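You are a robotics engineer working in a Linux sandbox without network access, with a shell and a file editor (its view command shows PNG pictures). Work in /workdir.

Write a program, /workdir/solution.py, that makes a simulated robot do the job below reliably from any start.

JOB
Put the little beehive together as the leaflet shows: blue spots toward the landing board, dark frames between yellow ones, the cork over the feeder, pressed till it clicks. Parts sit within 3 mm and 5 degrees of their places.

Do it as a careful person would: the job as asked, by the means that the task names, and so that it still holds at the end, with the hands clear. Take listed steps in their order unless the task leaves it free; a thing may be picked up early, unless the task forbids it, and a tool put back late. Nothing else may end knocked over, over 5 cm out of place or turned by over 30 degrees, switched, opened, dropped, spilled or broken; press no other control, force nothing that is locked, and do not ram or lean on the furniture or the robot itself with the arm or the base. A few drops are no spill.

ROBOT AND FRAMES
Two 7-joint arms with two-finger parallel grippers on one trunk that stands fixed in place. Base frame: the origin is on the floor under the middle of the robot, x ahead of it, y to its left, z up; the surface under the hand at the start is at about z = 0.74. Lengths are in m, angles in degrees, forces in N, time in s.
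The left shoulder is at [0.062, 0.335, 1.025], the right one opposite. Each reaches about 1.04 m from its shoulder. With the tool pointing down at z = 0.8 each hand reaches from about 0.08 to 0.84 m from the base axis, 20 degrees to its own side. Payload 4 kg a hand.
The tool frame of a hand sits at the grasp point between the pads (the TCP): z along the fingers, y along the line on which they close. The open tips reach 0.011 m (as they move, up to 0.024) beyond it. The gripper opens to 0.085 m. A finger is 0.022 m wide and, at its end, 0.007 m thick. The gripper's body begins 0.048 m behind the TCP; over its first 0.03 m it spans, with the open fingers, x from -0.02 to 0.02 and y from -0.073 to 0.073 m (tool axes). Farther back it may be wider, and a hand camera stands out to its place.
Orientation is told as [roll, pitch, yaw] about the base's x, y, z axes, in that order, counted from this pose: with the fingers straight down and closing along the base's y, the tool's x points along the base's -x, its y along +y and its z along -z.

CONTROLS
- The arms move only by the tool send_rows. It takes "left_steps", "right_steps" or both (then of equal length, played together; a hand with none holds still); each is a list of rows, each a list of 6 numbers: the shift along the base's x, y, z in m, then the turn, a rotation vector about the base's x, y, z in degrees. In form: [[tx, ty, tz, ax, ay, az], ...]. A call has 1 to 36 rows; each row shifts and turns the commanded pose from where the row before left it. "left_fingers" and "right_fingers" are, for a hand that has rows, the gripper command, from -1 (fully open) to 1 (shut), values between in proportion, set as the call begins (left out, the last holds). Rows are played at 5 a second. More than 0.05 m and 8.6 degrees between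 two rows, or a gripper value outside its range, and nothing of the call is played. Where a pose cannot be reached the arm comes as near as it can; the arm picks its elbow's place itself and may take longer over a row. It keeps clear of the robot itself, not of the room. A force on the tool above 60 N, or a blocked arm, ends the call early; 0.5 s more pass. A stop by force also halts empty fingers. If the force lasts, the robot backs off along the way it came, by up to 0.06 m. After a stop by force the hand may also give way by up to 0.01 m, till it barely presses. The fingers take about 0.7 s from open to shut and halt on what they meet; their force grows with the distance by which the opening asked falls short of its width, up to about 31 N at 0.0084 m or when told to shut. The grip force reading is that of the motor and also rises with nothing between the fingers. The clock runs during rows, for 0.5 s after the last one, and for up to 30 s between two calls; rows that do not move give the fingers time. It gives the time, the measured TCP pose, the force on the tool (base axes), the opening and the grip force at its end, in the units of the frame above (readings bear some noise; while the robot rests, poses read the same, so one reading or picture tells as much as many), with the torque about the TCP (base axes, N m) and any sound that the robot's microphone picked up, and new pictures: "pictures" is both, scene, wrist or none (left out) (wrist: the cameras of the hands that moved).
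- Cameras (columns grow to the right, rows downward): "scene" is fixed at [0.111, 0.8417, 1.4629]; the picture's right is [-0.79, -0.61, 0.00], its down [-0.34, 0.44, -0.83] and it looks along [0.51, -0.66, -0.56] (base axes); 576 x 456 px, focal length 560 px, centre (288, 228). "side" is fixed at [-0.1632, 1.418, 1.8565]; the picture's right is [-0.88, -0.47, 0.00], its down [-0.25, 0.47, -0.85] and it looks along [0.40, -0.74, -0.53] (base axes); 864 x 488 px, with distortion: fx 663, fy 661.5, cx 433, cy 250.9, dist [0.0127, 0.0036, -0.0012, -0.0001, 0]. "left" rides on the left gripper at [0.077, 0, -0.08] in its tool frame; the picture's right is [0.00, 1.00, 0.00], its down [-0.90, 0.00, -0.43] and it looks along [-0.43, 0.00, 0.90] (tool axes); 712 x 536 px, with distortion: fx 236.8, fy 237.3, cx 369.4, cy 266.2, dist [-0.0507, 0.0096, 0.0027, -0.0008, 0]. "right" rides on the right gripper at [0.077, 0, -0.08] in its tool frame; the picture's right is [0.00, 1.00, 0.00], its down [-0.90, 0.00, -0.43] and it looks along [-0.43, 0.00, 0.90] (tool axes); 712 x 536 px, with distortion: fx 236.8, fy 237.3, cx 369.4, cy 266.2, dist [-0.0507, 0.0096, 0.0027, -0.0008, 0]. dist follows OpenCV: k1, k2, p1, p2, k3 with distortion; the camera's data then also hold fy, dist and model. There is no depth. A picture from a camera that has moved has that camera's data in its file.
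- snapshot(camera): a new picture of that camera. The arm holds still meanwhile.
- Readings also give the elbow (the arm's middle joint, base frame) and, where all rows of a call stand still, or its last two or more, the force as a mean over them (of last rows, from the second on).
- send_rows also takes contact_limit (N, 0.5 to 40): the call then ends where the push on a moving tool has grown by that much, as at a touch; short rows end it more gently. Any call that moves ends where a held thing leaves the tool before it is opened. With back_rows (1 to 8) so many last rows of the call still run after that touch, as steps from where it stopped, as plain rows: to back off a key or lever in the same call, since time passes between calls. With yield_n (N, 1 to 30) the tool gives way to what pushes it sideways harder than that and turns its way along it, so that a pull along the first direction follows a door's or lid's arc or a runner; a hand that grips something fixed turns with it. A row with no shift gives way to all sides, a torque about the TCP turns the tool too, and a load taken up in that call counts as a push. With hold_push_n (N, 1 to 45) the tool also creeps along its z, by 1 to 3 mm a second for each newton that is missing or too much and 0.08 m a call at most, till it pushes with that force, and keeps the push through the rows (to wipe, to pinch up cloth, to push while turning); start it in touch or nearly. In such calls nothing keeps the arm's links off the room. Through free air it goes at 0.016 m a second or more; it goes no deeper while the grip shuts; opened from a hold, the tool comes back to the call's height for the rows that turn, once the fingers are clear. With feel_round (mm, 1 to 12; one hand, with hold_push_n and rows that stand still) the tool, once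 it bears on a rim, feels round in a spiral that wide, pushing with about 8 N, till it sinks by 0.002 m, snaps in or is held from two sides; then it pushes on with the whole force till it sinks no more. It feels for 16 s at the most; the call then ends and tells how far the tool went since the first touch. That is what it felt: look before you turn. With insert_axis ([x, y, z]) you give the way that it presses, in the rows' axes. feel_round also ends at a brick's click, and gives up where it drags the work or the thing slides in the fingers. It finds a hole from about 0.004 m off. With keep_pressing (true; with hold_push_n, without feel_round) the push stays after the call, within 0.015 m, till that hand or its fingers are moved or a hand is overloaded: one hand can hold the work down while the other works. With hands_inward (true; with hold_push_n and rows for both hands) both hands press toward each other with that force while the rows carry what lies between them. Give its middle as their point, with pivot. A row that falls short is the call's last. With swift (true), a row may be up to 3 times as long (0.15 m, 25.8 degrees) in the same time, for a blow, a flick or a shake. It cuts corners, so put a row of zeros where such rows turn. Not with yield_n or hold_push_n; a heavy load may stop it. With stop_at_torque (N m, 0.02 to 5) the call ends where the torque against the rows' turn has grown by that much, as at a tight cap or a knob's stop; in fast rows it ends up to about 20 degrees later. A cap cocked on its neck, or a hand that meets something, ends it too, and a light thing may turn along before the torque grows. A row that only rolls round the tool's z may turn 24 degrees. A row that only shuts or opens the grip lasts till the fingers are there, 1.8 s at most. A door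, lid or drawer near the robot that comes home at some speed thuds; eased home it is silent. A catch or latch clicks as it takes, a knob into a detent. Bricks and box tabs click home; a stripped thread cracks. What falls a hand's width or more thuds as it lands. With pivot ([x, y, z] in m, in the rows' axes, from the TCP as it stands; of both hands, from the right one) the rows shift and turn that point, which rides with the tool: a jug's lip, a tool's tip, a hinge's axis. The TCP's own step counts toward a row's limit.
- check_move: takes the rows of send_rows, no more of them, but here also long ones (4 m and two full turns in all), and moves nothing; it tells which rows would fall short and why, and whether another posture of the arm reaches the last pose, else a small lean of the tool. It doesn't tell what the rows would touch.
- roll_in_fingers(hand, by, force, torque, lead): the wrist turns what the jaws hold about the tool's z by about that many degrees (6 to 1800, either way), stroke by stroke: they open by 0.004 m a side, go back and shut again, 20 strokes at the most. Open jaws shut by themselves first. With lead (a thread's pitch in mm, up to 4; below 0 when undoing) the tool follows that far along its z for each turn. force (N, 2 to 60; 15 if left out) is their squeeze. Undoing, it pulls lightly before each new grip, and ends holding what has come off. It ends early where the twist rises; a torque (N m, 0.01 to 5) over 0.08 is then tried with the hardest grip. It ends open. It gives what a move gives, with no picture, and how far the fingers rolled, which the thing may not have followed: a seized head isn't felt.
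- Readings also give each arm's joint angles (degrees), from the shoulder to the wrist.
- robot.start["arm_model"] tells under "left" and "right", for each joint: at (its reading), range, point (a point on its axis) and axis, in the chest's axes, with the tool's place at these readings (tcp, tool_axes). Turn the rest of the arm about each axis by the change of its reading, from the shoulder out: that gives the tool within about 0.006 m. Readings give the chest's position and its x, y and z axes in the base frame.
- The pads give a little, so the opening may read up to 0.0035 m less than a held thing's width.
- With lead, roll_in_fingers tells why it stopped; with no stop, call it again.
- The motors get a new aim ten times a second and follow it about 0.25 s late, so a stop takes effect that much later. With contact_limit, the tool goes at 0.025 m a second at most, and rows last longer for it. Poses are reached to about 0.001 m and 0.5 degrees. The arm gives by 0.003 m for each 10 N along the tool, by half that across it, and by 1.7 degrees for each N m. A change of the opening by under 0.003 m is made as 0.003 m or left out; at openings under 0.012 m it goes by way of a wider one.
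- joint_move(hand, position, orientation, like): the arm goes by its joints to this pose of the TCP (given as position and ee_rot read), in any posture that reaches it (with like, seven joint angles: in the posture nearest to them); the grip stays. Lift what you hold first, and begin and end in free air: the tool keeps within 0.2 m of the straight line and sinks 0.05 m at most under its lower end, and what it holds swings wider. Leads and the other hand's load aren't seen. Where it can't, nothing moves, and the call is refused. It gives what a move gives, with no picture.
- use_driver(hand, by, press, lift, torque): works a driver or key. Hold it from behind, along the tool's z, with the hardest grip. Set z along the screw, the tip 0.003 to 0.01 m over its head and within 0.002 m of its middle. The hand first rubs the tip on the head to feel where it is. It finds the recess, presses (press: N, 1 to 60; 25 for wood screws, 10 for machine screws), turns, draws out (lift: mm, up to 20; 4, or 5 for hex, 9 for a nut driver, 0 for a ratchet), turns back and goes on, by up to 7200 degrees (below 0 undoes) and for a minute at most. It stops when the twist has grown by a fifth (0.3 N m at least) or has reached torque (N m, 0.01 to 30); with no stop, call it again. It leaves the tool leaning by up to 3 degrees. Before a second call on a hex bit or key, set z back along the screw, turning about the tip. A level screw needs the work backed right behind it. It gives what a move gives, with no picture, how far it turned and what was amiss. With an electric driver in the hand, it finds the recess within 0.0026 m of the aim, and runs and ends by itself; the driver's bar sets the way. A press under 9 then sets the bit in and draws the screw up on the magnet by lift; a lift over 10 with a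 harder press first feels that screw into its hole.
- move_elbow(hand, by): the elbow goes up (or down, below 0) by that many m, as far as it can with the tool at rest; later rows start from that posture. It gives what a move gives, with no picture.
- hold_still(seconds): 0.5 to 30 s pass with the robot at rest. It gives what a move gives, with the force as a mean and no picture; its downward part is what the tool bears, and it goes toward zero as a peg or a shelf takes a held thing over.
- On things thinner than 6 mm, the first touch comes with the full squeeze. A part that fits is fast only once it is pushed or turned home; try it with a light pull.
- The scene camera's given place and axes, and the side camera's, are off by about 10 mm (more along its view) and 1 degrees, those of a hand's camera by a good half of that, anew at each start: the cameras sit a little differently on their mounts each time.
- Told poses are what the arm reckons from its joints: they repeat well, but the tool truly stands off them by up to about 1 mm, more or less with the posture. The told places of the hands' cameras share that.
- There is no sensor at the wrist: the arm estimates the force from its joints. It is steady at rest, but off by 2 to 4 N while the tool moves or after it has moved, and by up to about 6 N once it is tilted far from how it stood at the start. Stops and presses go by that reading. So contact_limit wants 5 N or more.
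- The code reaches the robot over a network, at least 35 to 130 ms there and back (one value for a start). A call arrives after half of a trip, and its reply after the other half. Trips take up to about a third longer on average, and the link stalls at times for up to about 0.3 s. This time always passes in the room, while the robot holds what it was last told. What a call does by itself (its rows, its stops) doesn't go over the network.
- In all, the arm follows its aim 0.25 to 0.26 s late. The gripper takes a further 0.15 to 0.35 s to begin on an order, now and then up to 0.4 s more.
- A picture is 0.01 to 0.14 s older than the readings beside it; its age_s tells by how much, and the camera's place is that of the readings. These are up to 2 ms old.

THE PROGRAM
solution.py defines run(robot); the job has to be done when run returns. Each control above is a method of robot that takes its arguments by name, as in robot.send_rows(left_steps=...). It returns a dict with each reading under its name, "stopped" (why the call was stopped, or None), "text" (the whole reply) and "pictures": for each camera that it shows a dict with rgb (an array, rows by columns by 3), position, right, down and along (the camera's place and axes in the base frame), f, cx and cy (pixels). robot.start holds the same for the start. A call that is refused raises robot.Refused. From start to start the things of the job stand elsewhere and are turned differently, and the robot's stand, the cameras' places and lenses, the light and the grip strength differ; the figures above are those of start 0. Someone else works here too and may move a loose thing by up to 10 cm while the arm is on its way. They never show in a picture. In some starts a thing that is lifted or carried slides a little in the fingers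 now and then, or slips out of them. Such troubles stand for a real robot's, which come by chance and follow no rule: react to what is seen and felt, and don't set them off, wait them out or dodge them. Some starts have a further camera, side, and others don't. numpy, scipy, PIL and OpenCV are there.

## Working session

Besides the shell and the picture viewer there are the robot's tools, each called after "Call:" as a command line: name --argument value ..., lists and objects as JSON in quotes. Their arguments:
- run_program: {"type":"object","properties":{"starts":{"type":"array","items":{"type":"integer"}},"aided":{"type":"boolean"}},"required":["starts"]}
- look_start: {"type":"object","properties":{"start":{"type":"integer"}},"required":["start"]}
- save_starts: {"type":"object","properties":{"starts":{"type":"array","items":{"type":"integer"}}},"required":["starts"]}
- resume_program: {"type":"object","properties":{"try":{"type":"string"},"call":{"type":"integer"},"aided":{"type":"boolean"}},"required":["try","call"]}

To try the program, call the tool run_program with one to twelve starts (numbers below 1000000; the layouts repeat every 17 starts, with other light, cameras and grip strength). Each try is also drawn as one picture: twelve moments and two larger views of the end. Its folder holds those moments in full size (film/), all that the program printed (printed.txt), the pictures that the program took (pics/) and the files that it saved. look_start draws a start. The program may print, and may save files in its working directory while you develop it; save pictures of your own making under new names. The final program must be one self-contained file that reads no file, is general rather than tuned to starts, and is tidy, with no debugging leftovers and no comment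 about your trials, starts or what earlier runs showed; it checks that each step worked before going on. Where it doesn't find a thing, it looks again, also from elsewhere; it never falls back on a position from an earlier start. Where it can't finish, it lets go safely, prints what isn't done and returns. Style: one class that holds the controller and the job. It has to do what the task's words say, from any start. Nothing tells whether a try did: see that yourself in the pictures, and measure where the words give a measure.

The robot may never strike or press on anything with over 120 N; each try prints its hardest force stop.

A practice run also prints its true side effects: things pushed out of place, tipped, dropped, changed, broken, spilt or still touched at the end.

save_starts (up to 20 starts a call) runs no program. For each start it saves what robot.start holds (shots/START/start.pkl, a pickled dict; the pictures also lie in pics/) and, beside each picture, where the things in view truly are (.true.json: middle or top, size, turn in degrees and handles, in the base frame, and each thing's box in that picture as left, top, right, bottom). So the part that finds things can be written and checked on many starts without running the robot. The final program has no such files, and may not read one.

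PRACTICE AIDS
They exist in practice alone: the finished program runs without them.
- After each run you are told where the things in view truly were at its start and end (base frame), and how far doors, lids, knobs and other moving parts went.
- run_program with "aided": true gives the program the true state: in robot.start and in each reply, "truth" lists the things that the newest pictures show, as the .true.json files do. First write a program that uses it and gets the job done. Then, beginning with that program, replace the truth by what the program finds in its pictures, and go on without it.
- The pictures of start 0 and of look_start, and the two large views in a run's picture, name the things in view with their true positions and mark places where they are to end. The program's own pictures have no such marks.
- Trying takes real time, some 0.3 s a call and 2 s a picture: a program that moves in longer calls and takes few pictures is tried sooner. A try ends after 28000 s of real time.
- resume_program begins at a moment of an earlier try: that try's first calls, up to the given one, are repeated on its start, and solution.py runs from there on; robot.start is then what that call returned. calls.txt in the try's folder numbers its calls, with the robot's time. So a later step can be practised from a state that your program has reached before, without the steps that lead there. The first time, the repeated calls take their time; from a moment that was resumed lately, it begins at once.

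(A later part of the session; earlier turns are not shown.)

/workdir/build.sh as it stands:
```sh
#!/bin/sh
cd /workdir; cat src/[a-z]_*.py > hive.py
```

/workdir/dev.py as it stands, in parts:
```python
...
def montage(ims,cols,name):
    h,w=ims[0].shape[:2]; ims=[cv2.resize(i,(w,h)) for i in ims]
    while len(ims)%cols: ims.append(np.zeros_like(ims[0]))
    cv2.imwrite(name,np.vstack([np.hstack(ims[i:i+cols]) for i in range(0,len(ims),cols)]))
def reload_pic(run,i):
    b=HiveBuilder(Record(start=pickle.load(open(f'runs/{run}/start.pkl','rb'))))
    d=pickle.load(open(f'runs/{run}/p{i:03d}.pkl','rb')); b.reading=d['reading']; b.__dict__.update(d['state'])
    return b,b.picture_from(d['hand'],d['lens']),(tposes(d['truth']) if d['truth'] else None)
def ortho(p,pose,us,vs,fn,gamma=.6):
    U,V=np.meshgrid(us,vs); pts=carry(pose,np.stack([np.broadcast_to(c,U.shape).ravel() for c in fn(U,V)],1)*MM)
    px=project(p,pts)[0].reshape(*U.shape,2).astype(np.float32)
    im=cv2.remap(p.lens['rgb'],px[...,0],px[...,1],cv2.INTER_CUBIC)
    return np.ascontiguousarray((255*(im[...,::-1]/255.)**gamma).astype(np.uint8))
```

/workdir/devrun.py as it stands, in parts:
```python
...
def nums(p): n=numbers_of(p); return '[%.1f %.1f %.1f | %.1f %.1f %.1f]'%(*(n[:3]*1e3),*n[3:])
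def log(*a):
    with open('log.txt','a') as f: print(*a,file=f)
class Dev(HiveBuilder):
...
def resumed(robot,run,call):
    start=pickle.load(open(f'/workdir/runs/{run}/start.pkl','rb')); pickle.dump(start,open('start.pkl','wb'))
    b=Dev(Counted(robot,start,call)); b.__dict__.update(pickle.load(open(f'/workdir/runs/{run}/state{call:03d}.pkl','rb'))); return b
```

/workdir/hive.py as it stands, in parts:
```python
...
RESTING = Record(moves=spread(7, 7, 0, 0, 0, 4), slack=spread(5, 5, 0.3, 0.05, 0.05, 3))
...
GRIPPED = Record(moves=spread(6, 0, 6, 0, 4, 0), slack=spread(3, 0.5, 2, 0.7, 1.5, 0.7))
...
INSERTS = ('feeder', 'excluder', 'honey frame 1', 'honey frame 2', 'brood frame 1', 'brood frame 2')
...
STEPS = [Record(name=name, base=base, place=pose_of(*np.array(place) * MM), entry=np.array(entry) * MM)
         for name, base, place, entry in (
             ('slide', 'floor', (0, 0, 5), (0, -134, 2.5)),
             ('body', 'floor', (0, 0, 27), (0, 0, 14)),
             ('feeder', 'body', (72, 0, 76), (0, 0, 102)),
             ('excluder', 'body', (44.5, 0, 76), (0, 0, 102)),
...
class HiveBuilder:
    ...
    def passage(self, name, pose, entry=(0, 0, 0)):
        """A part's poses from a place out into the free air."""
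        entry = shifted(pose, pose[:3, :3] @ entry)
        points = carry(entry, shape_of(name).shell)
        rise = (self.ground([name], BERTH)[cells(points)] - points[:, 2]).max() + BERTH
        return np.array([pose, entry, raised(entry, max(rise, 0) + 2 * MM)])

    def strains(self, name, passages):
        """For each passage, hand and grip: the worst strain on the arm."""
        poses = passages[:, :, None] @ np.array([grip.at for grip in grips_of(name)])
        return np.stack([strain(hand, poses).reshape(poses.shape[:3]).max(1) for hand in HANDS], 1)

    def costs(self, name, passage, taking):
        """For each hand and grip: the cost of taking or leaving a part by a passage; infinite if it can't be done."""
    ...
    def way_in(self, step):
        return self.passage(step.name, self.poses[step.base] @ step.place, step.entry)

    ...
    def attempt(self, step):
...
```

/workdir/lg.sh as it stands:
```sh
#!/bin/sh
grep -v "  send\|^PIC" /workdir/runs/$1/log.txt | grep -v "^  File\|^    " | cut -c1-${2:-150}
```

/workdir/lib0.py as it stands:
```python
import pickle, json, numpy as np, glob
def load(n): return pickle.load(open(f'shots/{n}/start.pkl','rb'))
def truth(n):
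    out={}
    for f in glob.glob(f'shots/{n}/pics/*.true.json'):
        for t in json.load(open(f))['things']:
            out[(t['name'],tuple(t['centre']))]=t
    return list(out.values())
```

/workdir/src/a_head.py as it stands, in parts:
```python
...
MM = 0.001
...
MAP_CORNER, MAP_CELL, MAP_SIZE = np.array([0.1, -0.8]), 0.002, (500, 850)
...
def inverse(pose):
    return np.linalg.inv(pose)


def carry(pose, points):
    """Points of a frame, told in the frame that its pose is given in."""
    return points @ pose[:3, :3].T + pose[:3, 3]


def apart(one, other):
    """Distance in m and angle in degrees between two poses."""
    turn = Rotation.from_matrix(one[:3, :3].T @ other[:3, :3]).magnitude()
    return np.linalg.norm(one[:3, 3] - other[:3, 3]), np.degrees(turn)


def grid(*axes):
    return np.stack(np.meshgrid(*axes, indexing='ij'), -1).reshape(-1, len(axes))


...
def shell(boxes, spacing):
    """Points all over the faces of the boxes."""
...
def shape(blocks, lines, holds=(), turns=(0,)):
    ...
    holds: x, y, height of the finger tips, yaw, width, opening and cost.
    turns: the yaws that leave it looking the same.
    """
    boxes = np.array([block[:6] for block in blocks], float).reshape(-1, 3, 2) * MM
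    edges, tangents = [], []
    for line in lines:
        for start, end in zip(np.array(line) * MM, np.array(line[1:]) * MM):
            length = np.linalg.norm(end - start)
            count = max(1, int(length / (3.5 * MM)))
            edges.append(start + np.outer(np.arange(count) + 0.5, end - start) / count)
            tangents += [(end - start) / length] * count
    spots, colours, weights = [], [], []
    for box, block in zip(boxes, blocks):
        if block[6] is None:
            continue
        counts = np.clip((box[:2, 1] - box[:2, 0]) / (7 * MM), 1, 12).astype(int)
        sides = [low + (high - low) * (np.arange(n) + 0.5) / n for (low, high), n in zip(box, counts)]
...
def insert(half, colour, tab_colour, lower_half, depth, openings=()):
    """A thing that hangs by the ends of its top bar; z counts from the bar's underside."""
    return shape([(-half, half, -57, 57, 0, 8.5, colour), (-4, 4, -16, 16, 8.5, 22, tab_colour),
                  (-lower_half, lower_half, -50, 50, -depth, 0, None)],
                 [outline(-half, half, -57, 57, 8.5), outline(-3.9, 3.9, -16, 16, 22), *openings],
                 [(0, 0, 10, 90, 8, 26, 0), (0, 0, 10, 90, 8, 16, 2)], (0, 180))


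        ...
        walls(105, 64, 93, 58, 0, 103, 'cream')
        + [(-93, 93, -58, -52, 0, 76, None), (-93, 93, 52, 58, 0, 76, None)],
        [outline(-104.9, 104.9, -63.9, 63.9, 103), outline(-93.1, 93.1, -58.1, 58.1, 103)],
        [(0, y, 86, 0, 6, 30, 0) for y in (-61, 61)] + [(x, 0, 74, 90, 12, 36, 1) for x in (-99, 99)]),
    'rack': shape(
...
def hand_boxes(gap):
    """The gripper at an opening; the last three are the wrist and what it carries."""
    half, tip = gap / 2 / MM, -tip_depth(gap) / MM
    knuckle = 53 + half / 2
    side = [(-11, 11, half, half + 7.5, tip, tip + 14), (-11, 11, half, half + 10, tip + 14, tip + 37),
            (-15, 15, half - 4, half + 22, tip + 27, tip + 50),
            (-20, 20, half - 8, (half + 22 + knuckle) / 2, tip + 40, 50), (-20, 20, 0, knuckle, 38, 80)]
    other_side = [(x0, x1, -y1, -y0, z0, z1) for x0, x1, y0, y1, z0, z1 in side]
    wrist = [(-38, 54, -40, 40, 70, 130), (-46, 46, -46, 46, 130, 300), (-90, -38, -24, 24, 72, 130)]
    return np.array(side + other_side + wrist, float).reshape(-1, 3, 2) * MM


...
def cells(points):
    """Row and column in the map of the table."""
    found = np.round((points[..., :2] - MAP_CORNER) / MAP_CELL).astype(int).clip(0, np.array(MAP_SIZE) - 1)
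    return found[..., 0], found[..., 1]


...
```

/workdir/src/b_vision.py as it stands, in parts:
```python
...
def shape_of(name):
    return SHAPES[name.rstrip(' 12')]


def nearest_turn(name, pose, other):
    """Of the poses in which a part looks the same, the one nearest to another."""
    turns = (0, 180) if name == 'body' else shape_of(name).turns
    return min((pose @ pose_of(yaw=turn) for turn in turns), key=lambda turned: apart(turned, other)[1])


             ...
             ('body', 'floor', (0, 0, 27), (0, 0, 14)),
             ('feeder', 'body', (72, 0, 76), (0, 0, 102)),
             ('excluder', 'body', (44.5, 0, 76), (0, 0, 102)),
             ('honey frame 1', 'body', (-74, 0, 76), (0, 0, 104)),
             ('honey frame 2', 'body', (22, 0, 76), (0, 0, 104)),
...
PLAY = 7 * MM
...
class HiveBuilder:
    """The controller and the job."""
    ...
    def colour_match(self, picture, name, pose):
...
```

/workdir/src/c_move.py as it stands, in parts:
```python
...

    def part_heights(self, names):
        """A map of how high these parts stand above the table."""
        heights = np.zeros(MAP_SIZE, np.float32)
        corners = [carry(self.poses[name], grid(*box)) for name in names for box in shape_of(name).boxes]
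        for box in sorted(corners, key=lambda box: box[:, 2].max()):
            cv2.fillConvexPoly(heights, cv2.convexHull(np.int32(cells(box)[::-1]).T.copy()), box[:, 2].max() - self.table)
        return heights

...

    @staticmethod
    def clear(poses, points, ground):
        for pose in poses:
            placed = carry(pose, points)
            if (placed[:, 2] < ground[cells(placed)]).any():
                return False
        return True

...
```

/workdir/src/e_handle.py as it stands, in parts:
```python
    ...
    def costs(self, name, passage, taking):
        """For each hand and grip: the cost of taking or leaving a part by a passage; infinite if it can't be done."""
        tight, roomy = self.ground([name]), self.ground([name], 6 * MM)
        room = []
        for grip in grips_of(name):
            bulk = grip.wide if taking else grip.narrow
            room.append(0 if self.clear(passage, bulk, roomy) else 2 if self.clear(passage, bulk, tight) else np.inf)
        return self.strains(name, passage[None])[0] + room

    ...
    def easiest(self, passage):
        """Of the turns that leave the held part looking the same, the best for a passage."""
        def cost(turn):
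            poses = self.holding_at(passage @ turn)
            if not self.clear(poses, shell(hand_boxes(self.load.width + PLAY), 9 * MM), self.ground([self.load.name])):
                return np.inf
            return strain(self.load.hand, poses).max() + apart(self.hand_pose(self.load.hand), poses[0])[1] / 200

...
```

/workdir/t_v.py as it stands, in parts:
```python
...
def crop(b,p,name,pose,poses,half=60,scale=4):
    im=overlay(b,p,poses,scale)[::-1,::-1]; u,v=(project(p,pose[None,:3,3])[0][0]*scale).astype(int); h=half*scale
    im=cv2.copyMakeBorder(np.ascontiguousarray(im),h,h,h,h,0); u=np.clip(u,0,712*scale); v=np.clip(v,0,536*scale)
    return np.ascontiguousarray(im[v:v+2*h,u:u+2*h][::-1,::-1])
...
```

View /workdir/pics/v.png

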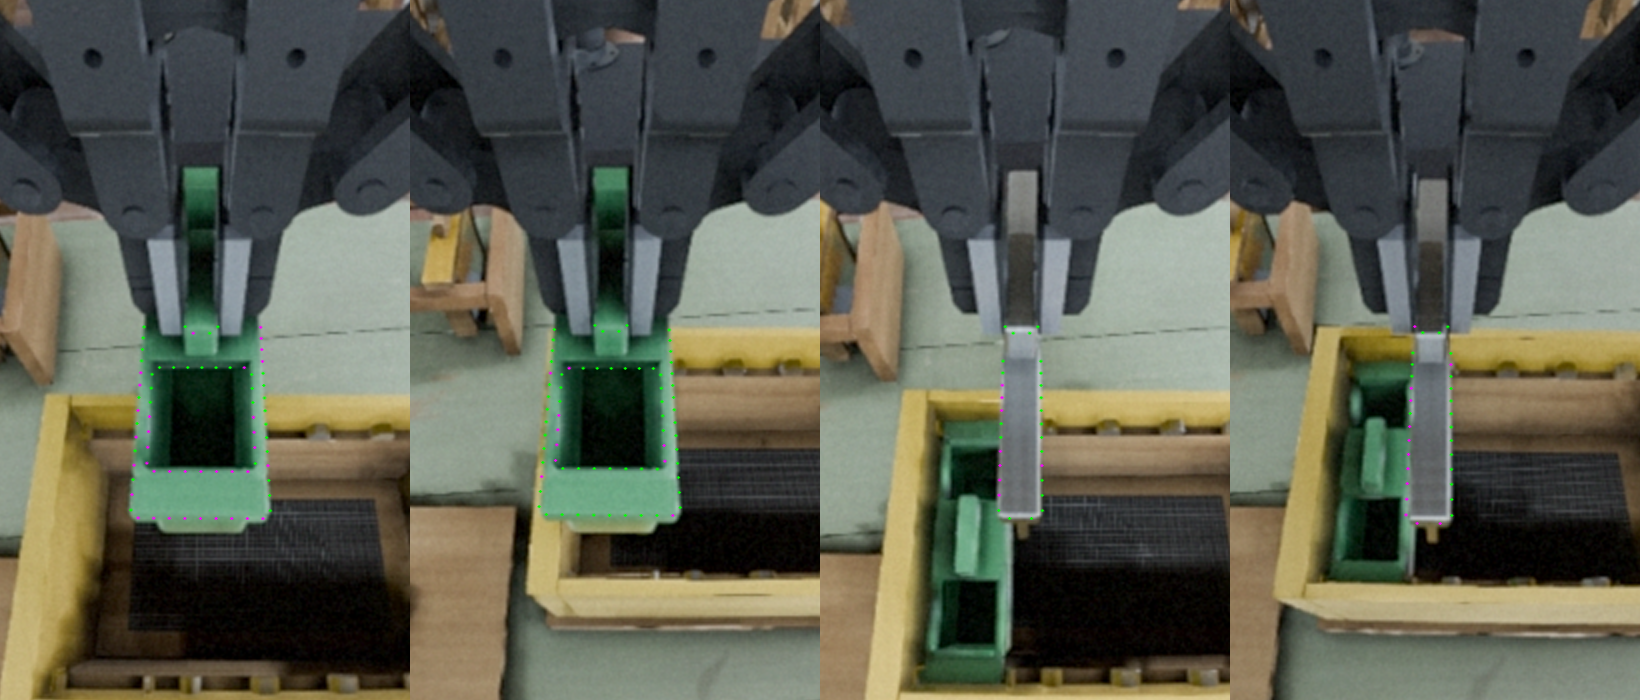

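```bash
cd /workdir; python - <<'EOF'
s=open('src/a_head.py').read()
s=s.replace("(-15, 15, half - 4, half + 22, tip + 27, tip + 50)","(-15, 15, half, half + 22, tip + 27, tip + 50)").replace("(-20, 20, half - 8, (half + 22 + knuckle) / 2, tip + 40, 50), (-20, 20, 0, knuckle, 38, 80)]","(-20, 20, half, (half + 22 + knuckle) / 2, tip + 40, 50), (-20, 20, 0, knuckle, 40, 80)]")
s=s.replace("count = max(1, int(length / (3.5 * MM)))","count = max(6 if length > 6 * MM else 1, int(length / (3.5 * MM)))")
open('src/a_head.py','w').write(s)
EOF
./build.sh; cat > t4.py <<'EOF'
from dev import *
import sys
run=sys.argv[1]; ims=[]
for i in map(int,sys.argv[2:]):
    b,p,T=reload_pic(run,i); n=b.load.name
    t=nearest_turn(n,min([t for k,t in T.items() if k.rstrip(' 12')==n.rstrip(' 12')],key=lambda t:apart(t,b.poses[n])[0]),b.poses[n])
    sg=np.sign(carry(inverse(t),p.eye[:3,3])[1])
    im=ortho(p,t,np.arange(-20,20,1/10),np.arange(0,-80,-1/10),lambda u,v:(u,sg*50,v),.8)
    for z in (60,66,68): cv2.line(im,(0,z*10),(60,z*10),(0,0,255),1)
    ims.append(im)
montage(ims,4,'pics/v.png')
EOF
python t4.py 014_start22 23 28; ls runs/008_start7/*.pkl | xargs -n1 basename | tr '\n' ' '; grep -n "def \|pickle" t_col2.py | head
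```

```text
body_back.pkl body_held.pkl body_lift.pkl body_pre.pkl body_side.pkl cork_back.pkl cork_held.pkl cork_lift.pkl cork_pre.pkl cork_side.pkl cork_under.pkl cover_back.pkl cover_held.pkl cover_lift.pkl cover_pre.pkl cover_side.pkl cover_under.pkl excl_back.pkl excl_held.pkl excl_lift.pkl excl_pre.pkl excl_side.pkl excl_under.pkl feeder_back.pkl feeder_held.pkl feeder_lift.pkl feeder_pre.pkl feeder_side.pkl feeder_under.pkl gap0.pkl gap12.pkl gap20.pkl gap30.pkl gap40.pkl gap60.pkl gap85.pkl honey_back.pkl honey_held.pkl honey_lift.pkl honey_pre.pkl honey_side.pkl honey_under.pkl rc_0.pkl rc_1.pkl rc_2.pkl rc_3.pkl roof_back.pkl roof_held.pkl roof_lift.pkl roof_pre.pkl roof_side.pkl roof_under.pkl slide_back.pkl slide_held.pkl slide_lift.pkl slide_pre.pkl slide_side.pkl slide_under.pkl 2:par=pickle.load(open('m5.pkl','rb'))[0]
3:def pic_from(b,f):
4:    d=pickle.load(open(f,'rb')); h=d['hand']
7:def setup():
```

View /workdir/pics/v.png

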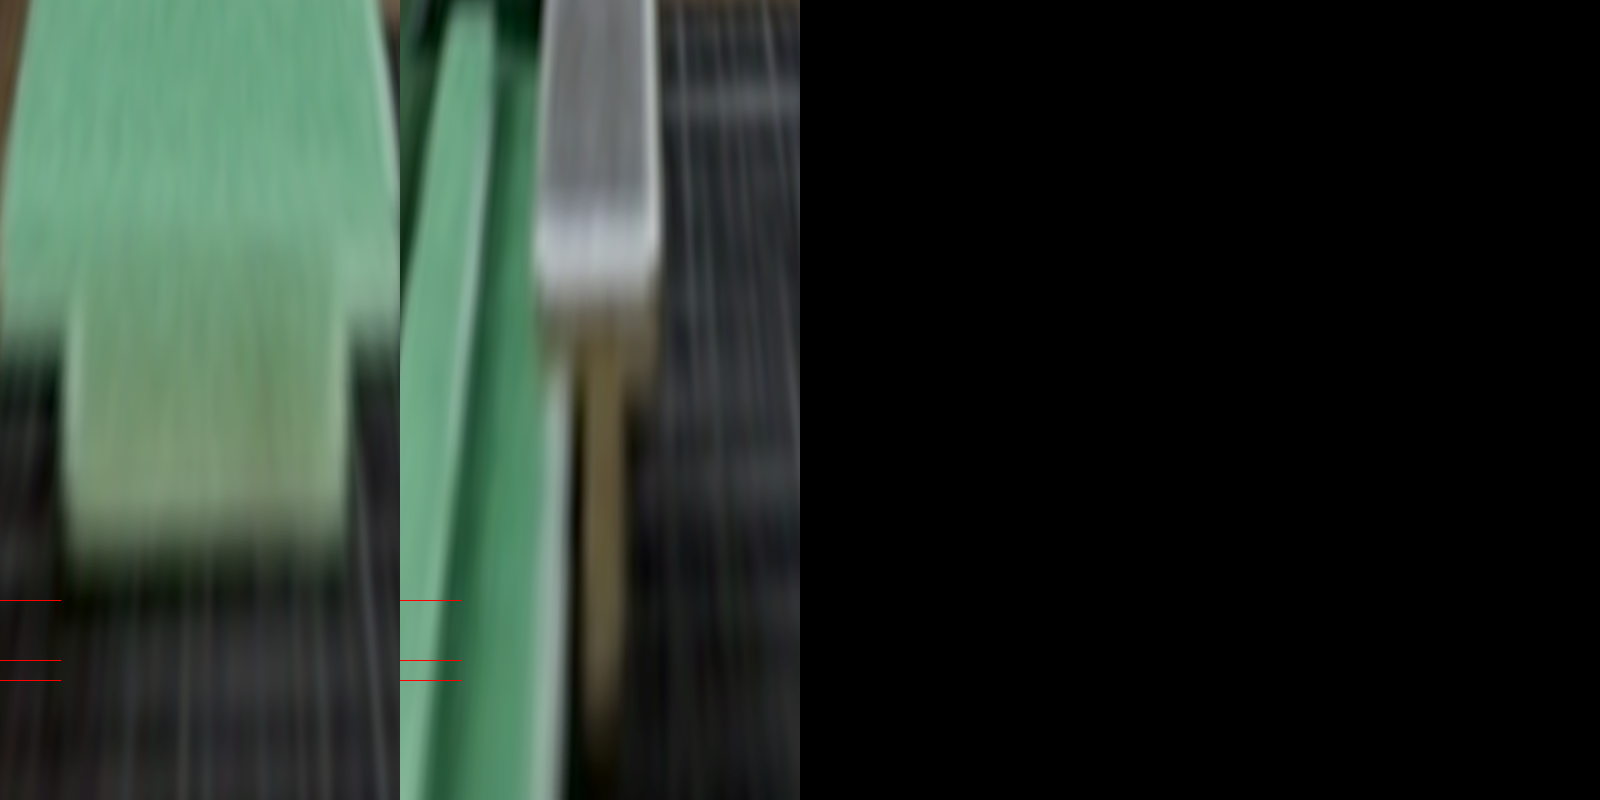

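```bash
cd /workdir; cat > solution.py <<'EOF'
import sys; sys.path.insert(0,'/workdir')
from devrun import *
def run(robot):
    b=resumed(robot,'014_start22',81)
    old=b.measure
    def measure(picture,name,guess,doubt,pivot=None):
        f=old(picture,name,guess,doubt,pivot)
        if doubt is GRIPPED and name in INSERTS: f.pose=guess; f.grade=1
        return f
    Dev.measure=lambda s,*a: measure(*a)
    try:
        for st in STEPS[3:]: b.attempt(st)
    except Exception: log(traceback.format_exc())
EOF
```

```text
(no output)
```

Call:
resume_program --try "runs/014_start22" --call 81 --aided true

```text
start 22: the program ran to its end; ended at 223 s after 16 calls; force stops 0; side effects: none; picture: runs/015_start22/film.png
truly, at the start (base frame, m): hive floor middle [0.578, 0.083, 0.756], turned -94.0 degrees; floor slide middle [0.383, 0.06, 0.752], turned -85.0 degrees; hive body middle [0.384, 0.36, 0.791], turned -116.0 degrees; honey frame middle [0.37, -0.117, 0.793], turned -90.0 degrees; brood frame middle [0.37, -0.202, 0.793], turned -90.0 degrees; brood frame middle [0.37, -0.327, 0.793], turned -90.0 degrees; honey frame middle [0.37, -0.285, 0.793], turned -90.0 degrees; queen excluder middle [0.37, -0.243, 0.794], turned -90.0 degrees; hive feeder middle [0.37, -0.159, 0.794], turned -90.0 degrees; inner cover middle [0.622, -0.181, 0.755], turned -94.0 degrees; hive roof middle [0.608, 0.384, 0.778], turned 80.0 degrees; feed cork middle [0.626, -0.39, 0.752], turned -121.0 degrees; leaflet middle [0.837, 0.4, 0.873], turned -84.0 degrees
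truly, at the end (base frame, m): hive floor middle [0.58, 0.084, 0.756], turned -95.0 degrees; floor slide middle [0.555, 0.067, 0.757], turned -95.0 degrees; hive body middle [0.579, 0.066, 0.818], turned -95.0 degrees; honey frame middle [0.37, -0.117, 0.793], turned -90.0 degrees; brood frame middle [0.37, -0.202, 0.793], turned -90.0 degrees; brood frame middle [0.37, -0.327, 0.793], turned -90.0 degrees; honey frame middle [0.37, -0.285, 0.793], turned -90.0 degrees; queen excluder middle [0.576, 0.02, 0.819], turned -95.0 degrees; hive feeder middle [0.573, -0.007, 0.819], turned -95.0 degrees; inner cover middle [0.622, -0.181, 0.755], turned -94.0 degrees; hive roof middle [0.608, 0.384, 0.778], turned 80.0 degrees; feed cork middle [0.626, -0.39, 0.752], turned -121.0 degrees
```

```bash
cd /workdir; ls runs | tail -1; ./lg.sh $(ls runs | tail -1) | grep -v "  look"
```

```text
015_start22
=== INSTALL excluder  (call 81)
== take excluder left cost 0.0 [0.0 0.0 33.9 | 0.0 0.0 90.0]
  held excluder True chg [-0.0 0.0 0.0 | 0.0 0.0 -0.0] err [-0.2 -1.0 -0.2 | -0.0 -0.1 0.0]
  held excluder True chg [-0.0 0.0 -0.0 | 0.0 0.0 0.0] err [-0.4 -0.8 2.1 | -0.0 -0.1 0.0]
  LOWER high 0.5
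  CHECK excluder g 0.73 s 0.98 [-0.7 -1.3 2.5 | -1.3 -0.1 -0.0] base g 0.98 s 0.87 err [-0.0 -0.4 4.3 | -1.3 -0.1 0.0]
=== INSTALL honey frame 1  (call 97)
== take honey frame 1 left cost inf [0.0 0.0 33.9 | 0.0 0.0 90.0]
!!! TROUBLE no grip for the honey frame 1
=== after trouble  (call 97)
Traceback (most recent call last):
RuntimeError: no grip for the honey frame 1
```

```bash
cd /workdir; cat >> dev.py <<'EOF'
def reload_state(run,call):
    b=HiveBuilder(Record(start=pickle.load(open(f'runs/{run}/start.pkl','rb'))))
    b.__dict__.update(pickle.load(open(f'runs/{run}/state{call:03d}.pkl','rb'))); return b
EOF
cat > t5.py <<'EOF'
from dev import *
from devrun import nums
b=reload_state('015_start22',97); st=STEPS[4]
for k,p in b.poses.items(): print(k,nums(p))
e=b.way_in(st); s=b.passage(st.name,b.poses[st.name])
print([nums(x) for x in e],[nums(x) for x in s])
print(b.costs(st.name,s,True)); print(b.costs(st.name,e,False)); print(b.strains(st.name,e[None]))
EOF
python t5.py
```

```text
floor [578.0 65.1 739.9 | 0.0 0.0 -94.9]
roof [608.1 384.0 739.9 | 0.0 0.0 80.3]
slide [578.0 65.1 744.9 | 0.0 0.0 -94.9]
body [579.0 65.1 766.9 | 0.0 0.0 -94.9]
cover [621.2 -181.6 739.9 | 0.0 0.0 -94.0]
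feeder [572.7 -7.0 842.9 | 0.0 0.0 85.0]
excluder [576.4 20.0 842.9 | 0.0 0.0 85.0]
honey frame 1 [369.7 -117.7 815.9 | 0.0 0.0 89.9]
honey frame 2 [369.6 -285.6 815.9 | 0.0 0.0 90.0]
brood frame 1 [368.9 -201.9 815.9 | 0.0 0.0 89.9]
brood frame 2 [368.4 -328.1 815.9 | 0.0 0.0 90.0]
rack [368.8 -220.5 739.9 | 0.0 0.0 90.0]
cork [624.8 -390.1 739.9 | 0.0 0.0 10.0]
['[585.4 138.8 842.9 | 0.0 0.0 -94.9]', '[585.4 138.8 946.9 | 0.0 0.0 -94.9]', '[585.4 138.8 951.9 | 0.0 0.0 -94.9]'] ['[369.7 -117.7 815.9 | 0.0 0.0 89.9]', '[369.7 -117.7 815.9 | 0.0 0.0 89.9]', '[369.7 -117.7 897.9 | 0.0 0.0 89.9]']
[[0.     0.     0.     0.1362 0.8716    inf 6.2561 1.1915 0.1774 2.465  0.8709 3.1364 4.8809    inf 0.     0.     0.     0.1362 0.8716    inf 6.2561 1.1915 0.1774 2.465  0.8709 3.1364 4.8809    inf]
 [0.     0.     1.9984 0.     8.1588 0.1468    inf 3.9815 2.419     inf 6.8775    inf    inf    inf 0.     0.     1.9984 0.     8.1588 0.1468    inf 3.9815 2.419     inf 6.8775    inf    inf    inf]]
[[inf inf inf inf inf inf inf inf inf inf inf inf inf inf inf inf inf inf inf inf inf inf inf inf inf inf inf inf]
 [inf inf inf inf inf inf inf inf inf inf inf inf inf inf inf inf inf inf inf inf inf inf inf inf inf inf inf inf]]
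[[[   inf    inf    inf 6.0084    inf    inf    inf 0.     1.1363 0.        inf 4.0501    inf    inf    inf    inf    inf 6.0084    inf    inf    inf 0.     1.1363 0.        inf 4.0501    inf    inf]
  [   inf 2.5672    inf 0.487     inf 0.0021    inf    inf    inf 1.0549    inf 0.        inf 0.0021    inf 2.5672    inf 0.487     inf 0.0021    inf    inf    inf 1.0549    inf 0.        inf 0.0021]]]
```

```bash
cd /workdir; python - <<'EOF'
s=open('src/c_move.py').read()
a=s.index("    def part_heights");b=s.index("    @staticmethod\n    def clear")
s=s[:a]+'''    def part_heights(self, names, margin=0.0):
        """A map of how high these parts stand above the table, each grown sideways by a margin."""
        heights = np.zeros(MAP_SIZE, np.float32)
        growth = np.outer([1, 1, 0], [-margin, margin])
        corners = [carry(self.poses[name], grid(*box + growth)) for name in names for box in shape_of(name).boxes]
        for box in sorted(corners, key=lambda box: box[:, 2].max()):
            cv2.fillConvexPoly(heights, cv2.convexHull(np.int32(cells(box)[::-1]).T.copy()), box[:, 2].max() - self.table)
        return heights

    def ground(self, without=(), margin=0.0):
        """A map of the height of all obstacles. Beyond what was seen as table, a steep bank is assumed."""
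        bank = cv2.distanceTransform((~self.bare_table).astype(np.uint8), cv2.DIST_L2, 3) * MAP_CELL
        bank[:cells(np.array([0.55, 0]))[0]] = 0
        heights = self.part_heights([name for name in self.poses if name not in without], margin)
        return self.table + np.maximum(heights, np.minimum(1.8 * bank, 0.28))

'''+s[b:]
open('src/c_move.py','w').write(s)
s=open('src/e_handle.py').read()
s=s.replace("tight, roomy = self.ground([name]), self.ground([name], 6 * MM)","tight, roomy = self.ground([name], -1.5 * MM), self.ground([name], 5 * MM)")
s=s.replace("""            if not self.clear(poses, shell(hand_boxes(self.load.width + PLAY), 9 * MM), self.ground([self.load.name])):
                return np.inf
""","""            if not self.clear(poses, bulk, ground):
                return np.inf
""").replace("""        def cost(turn):
            poses = self.holding_at""","""        bulk, ground = shell(hand_boxes(self.load.width + PLAY), 9 * MM), self.ground([self.load.name], -1.5 * MM)

        def cost(turn):
            poses = self.holding_at""")
open('src/e_handle.py','w').write(s)
s=open('src/b_vision.py').read()
s=s.replace(", 0, 76), (0, 0, 102))",", 0, 74), (0, 0, 104))X").replace(", 0, 76), (0, 0, 104))",", 0, 74), (0, 0, 106))").replace("))X","))")
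open('src/b_vision.py','w').write(s)
s=open('src/a_head.py').read()
s=s.replace("(-93, 93, -58, -52, 0, 76, None), (-93, 93, 52, 58, 0, 76, None)","(-93, 93, -58, -52, 0, 74, None), (-93, 93, 52, 58, 0, 74, None)").replace("(0, y, 86, 0, 6, 30, 0)","(0, y, 85, 0, 6, 30, 0)")
open('src/a_head.py','w').write(s)
EOF
./build.sh; sed -i "s/resumed(robot,'014_start22',81)/resumed(robot,'015_start22',97); b.poses['feeder'][2,3]-=.002; b.poses['excluder'][2,3]-=.002/; s/STEPS\[3:\]/STEPS[4:]/" solution.py; cat runs/015_start22/calls.txt | tail -2; python t5.py | tail -4 | cut -c1-100
```

```text
96 223.2 s send_rows
97 223.3 s snapshot
[[   inf    inf    inf 8.0829    inf    inf    inf 2.     3.1363 2.        inf 6.1922    inf    inf 
 [   inf 4.5672    inf 2.487     inf    inf    inf    inf    inf 3.0549    inf 2.        inf    inf 
[[[   inf    inf    inf 6.0829    inf    inf    inf 0.     1.1363 0.        inf 4.1922    inf    inf
  [   inf 2.5672    inf 0.487     inf 0.003     inf    inf    inf 1.0549    inf 0.        inf 0.003 
```

Call:
resume_program --try "runs/015_start22" --call 97 --aided true

```text
start 22: the program ran to its end; ended at 258 s after 20 calls; force stops 0; side effects: none; picture: runs/016_start22/film.png
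truly, at the start (base frame, m): hive floor middle [0.578, 0.083, 0.756], turned -94.0 degrees; floor slide middle [0.383, 0.06, 0.752], turned -85.0 degrees; hive body middle [0.384, 0.36, 0.791], turned -116.0 degrees; honey frame middle [0.37, -0.117, 0.793], turned -90.0 degrees; brood frame middle [0.37, -0.202, 0.793], turned -90.0 degrees; brood frame middle [0.37, -0.327, 0.793], turned -90.0 degrees; honey frame middle [0.37, -0.285, 0.793], turned -90.0 degrees; queen excluder middle [0.37, -0.243, 0.794], turned -90.0 degrees; hive feeder middle [0.37, -0.159, 0.794], turned -90.0 degrees; inner cover middle [0.622, -0.181, 0.755], turned -94.0 degrees; hive roof middle [0.608, 0.384, 0.778], turned 80.0 degrees; feed cork middle [0.626, -0.39, 0.752], turned -121.0 degrees; leaflet middle [0.837, 0.4, 0.873], turned -84.0 degrees
truly, at the end (base frame, m): hive floor middle [0.581, 0.085, 0.756], turned -95.0 degrees; floor slide middle [0.555, 0.069, 0.757], turned -95.0 degrees; hive body middle [0.579, 0.067, 0.818], turned -95.0 degrees; honey frame middle [0.586, 0.141, 0.818], turned -95.0 degrees; brood frame middle [0.37, -0.202, 0.793], turned -90.0 degrees; brood frame middle [0.37, -0.327, 0.793], turned -90.0 degrees; honey frame middle [0.37, -0.285, 0.793], turned -90.0 degrees; queen excluder middle [0.576, 0.022, 0.819], turned -95.0 degrees; hive feeder middle [0.573, -0.005, 0.819], turned -95.0 degrees; inner cover middle [0.622, -0.181, 0.755], turned -94.0 degrees; hive roof middle [0.608, 0.384, 0.778], turned 80.0 degrees; feed cork middle [0.626, -0.39, 0.752], turned -121.0 degrees; leaflet middle [0.837, 0.4, 0.873], turned -84.0 degrees
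```

```bash
cd /workdir; ls runs | tail -1; ./lg.sh $(ls runs | tail -1) | grep -v "  look [hb]"
```

```text
016_start22
=== INSTALL honey frame 1  (call 97)
== take honey frame 1 left cost 2.0 [0.0 0.0 33.9 | 0.0 0.0 90.0]
  held honey frame 1 True chg [0.0 -0.0 0.0 | 0.0 0.0 0.0] err [-0.4 -0.8 -0.2 | 0.2 0.0 0.1]
  held honey frame 1 True chg [0.0 0.0 0.0 | -0.0 0.0 0.0] err [-0.0 -0.9 -0.7 | -0.0 -0.2 0.2]
  LOWER high -0.3
!!! TROUBLE the honey frame 1 is not in its place
=== after trouble  (call 117)
Traceback (most recent call last):
RuntimeError: the honey frame 1 is not in its place
```

```bash
cd /workdir; grep "PIC" runs/016_start22/log.txt; cat > t4.py <<'EOF'
from dev import *
from devrun import nums
import sys
run=sys.argv[1]; n=sys.argv[2]; ims=[]
for i in map(int,sys.argv[3:]):
    b,p,T=reload_pic(run,i)
    t=nearest_turn(n,min([t for k,t in T.items() if k.rstrip(' 12')==n.rstrip(' 12')],key=lambda t:apart(t,b.poses[n])[0]),b.poses[n])
    held=b.load and b.load.name==n
    f=b.measure(p,n,b.poses[n],GRIPPED,p.at) if held else b.measure(p,n,b.poses[n],RESTING)
    print(i,'g %.2f s %.2f col %.2f'%(f.grade,f.seen,b.colour_match(p,n,f.pose)),nums(inverse(t)@f.pose))
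    from t_v import crop
    ims.append(crop(b,p,n,f.pose,{**b.poses,n:f.pose},half=120,scale=2))
montage(ims,3,'pics/v.png')
EOF
python t4.py 016_start22 "honey frame 1" 32 33 34 35 36
```

```text
PIC 31 left [370.5 -117.6 884.6 | 0.1 0.1 179.7] t 226.4
PIC 32 left [540.9 139.5 985.7 | 0.0 -0.2 175.1] t 239.7
PIC 33 left [585.9 139.8 985.2 | -0.2 0.0 175.2] t 241.4
PIC 34 left [542.0 185.5 908.1 | -0.1 0.1 175.2] t 254.1
PIC 35 left [541.7 94.5 907.3 | -0.2 0.0 175.2] t 255.9
PIC 36 left [496.8 139.8 948.0 | -0.1 0.1 175.2] t 257.5
32 g 0.60 s 0.42 col 0.41 [-0.6 -1.1 0.6 | -3.2 0.1 0.0]
33 g 0.38 s 0.43 col 0.27 [-0.1 -2.2 0.9 | -5.1 -0.1 0.5]
34 g 0.44 s 1.00 col 0.32 [-0.2 0.8 -0.1 | -0.0 0.0 0.0]
35 g 0.51 s 1.00 col 0.33 [0.0 0.6 -0.2 | -0.0 -0.0 0.2]
36 g 0.39 s 1.00 col 0.32 [-0.2 1.1 -0.0 | 0.0 0.0 0.1]
```

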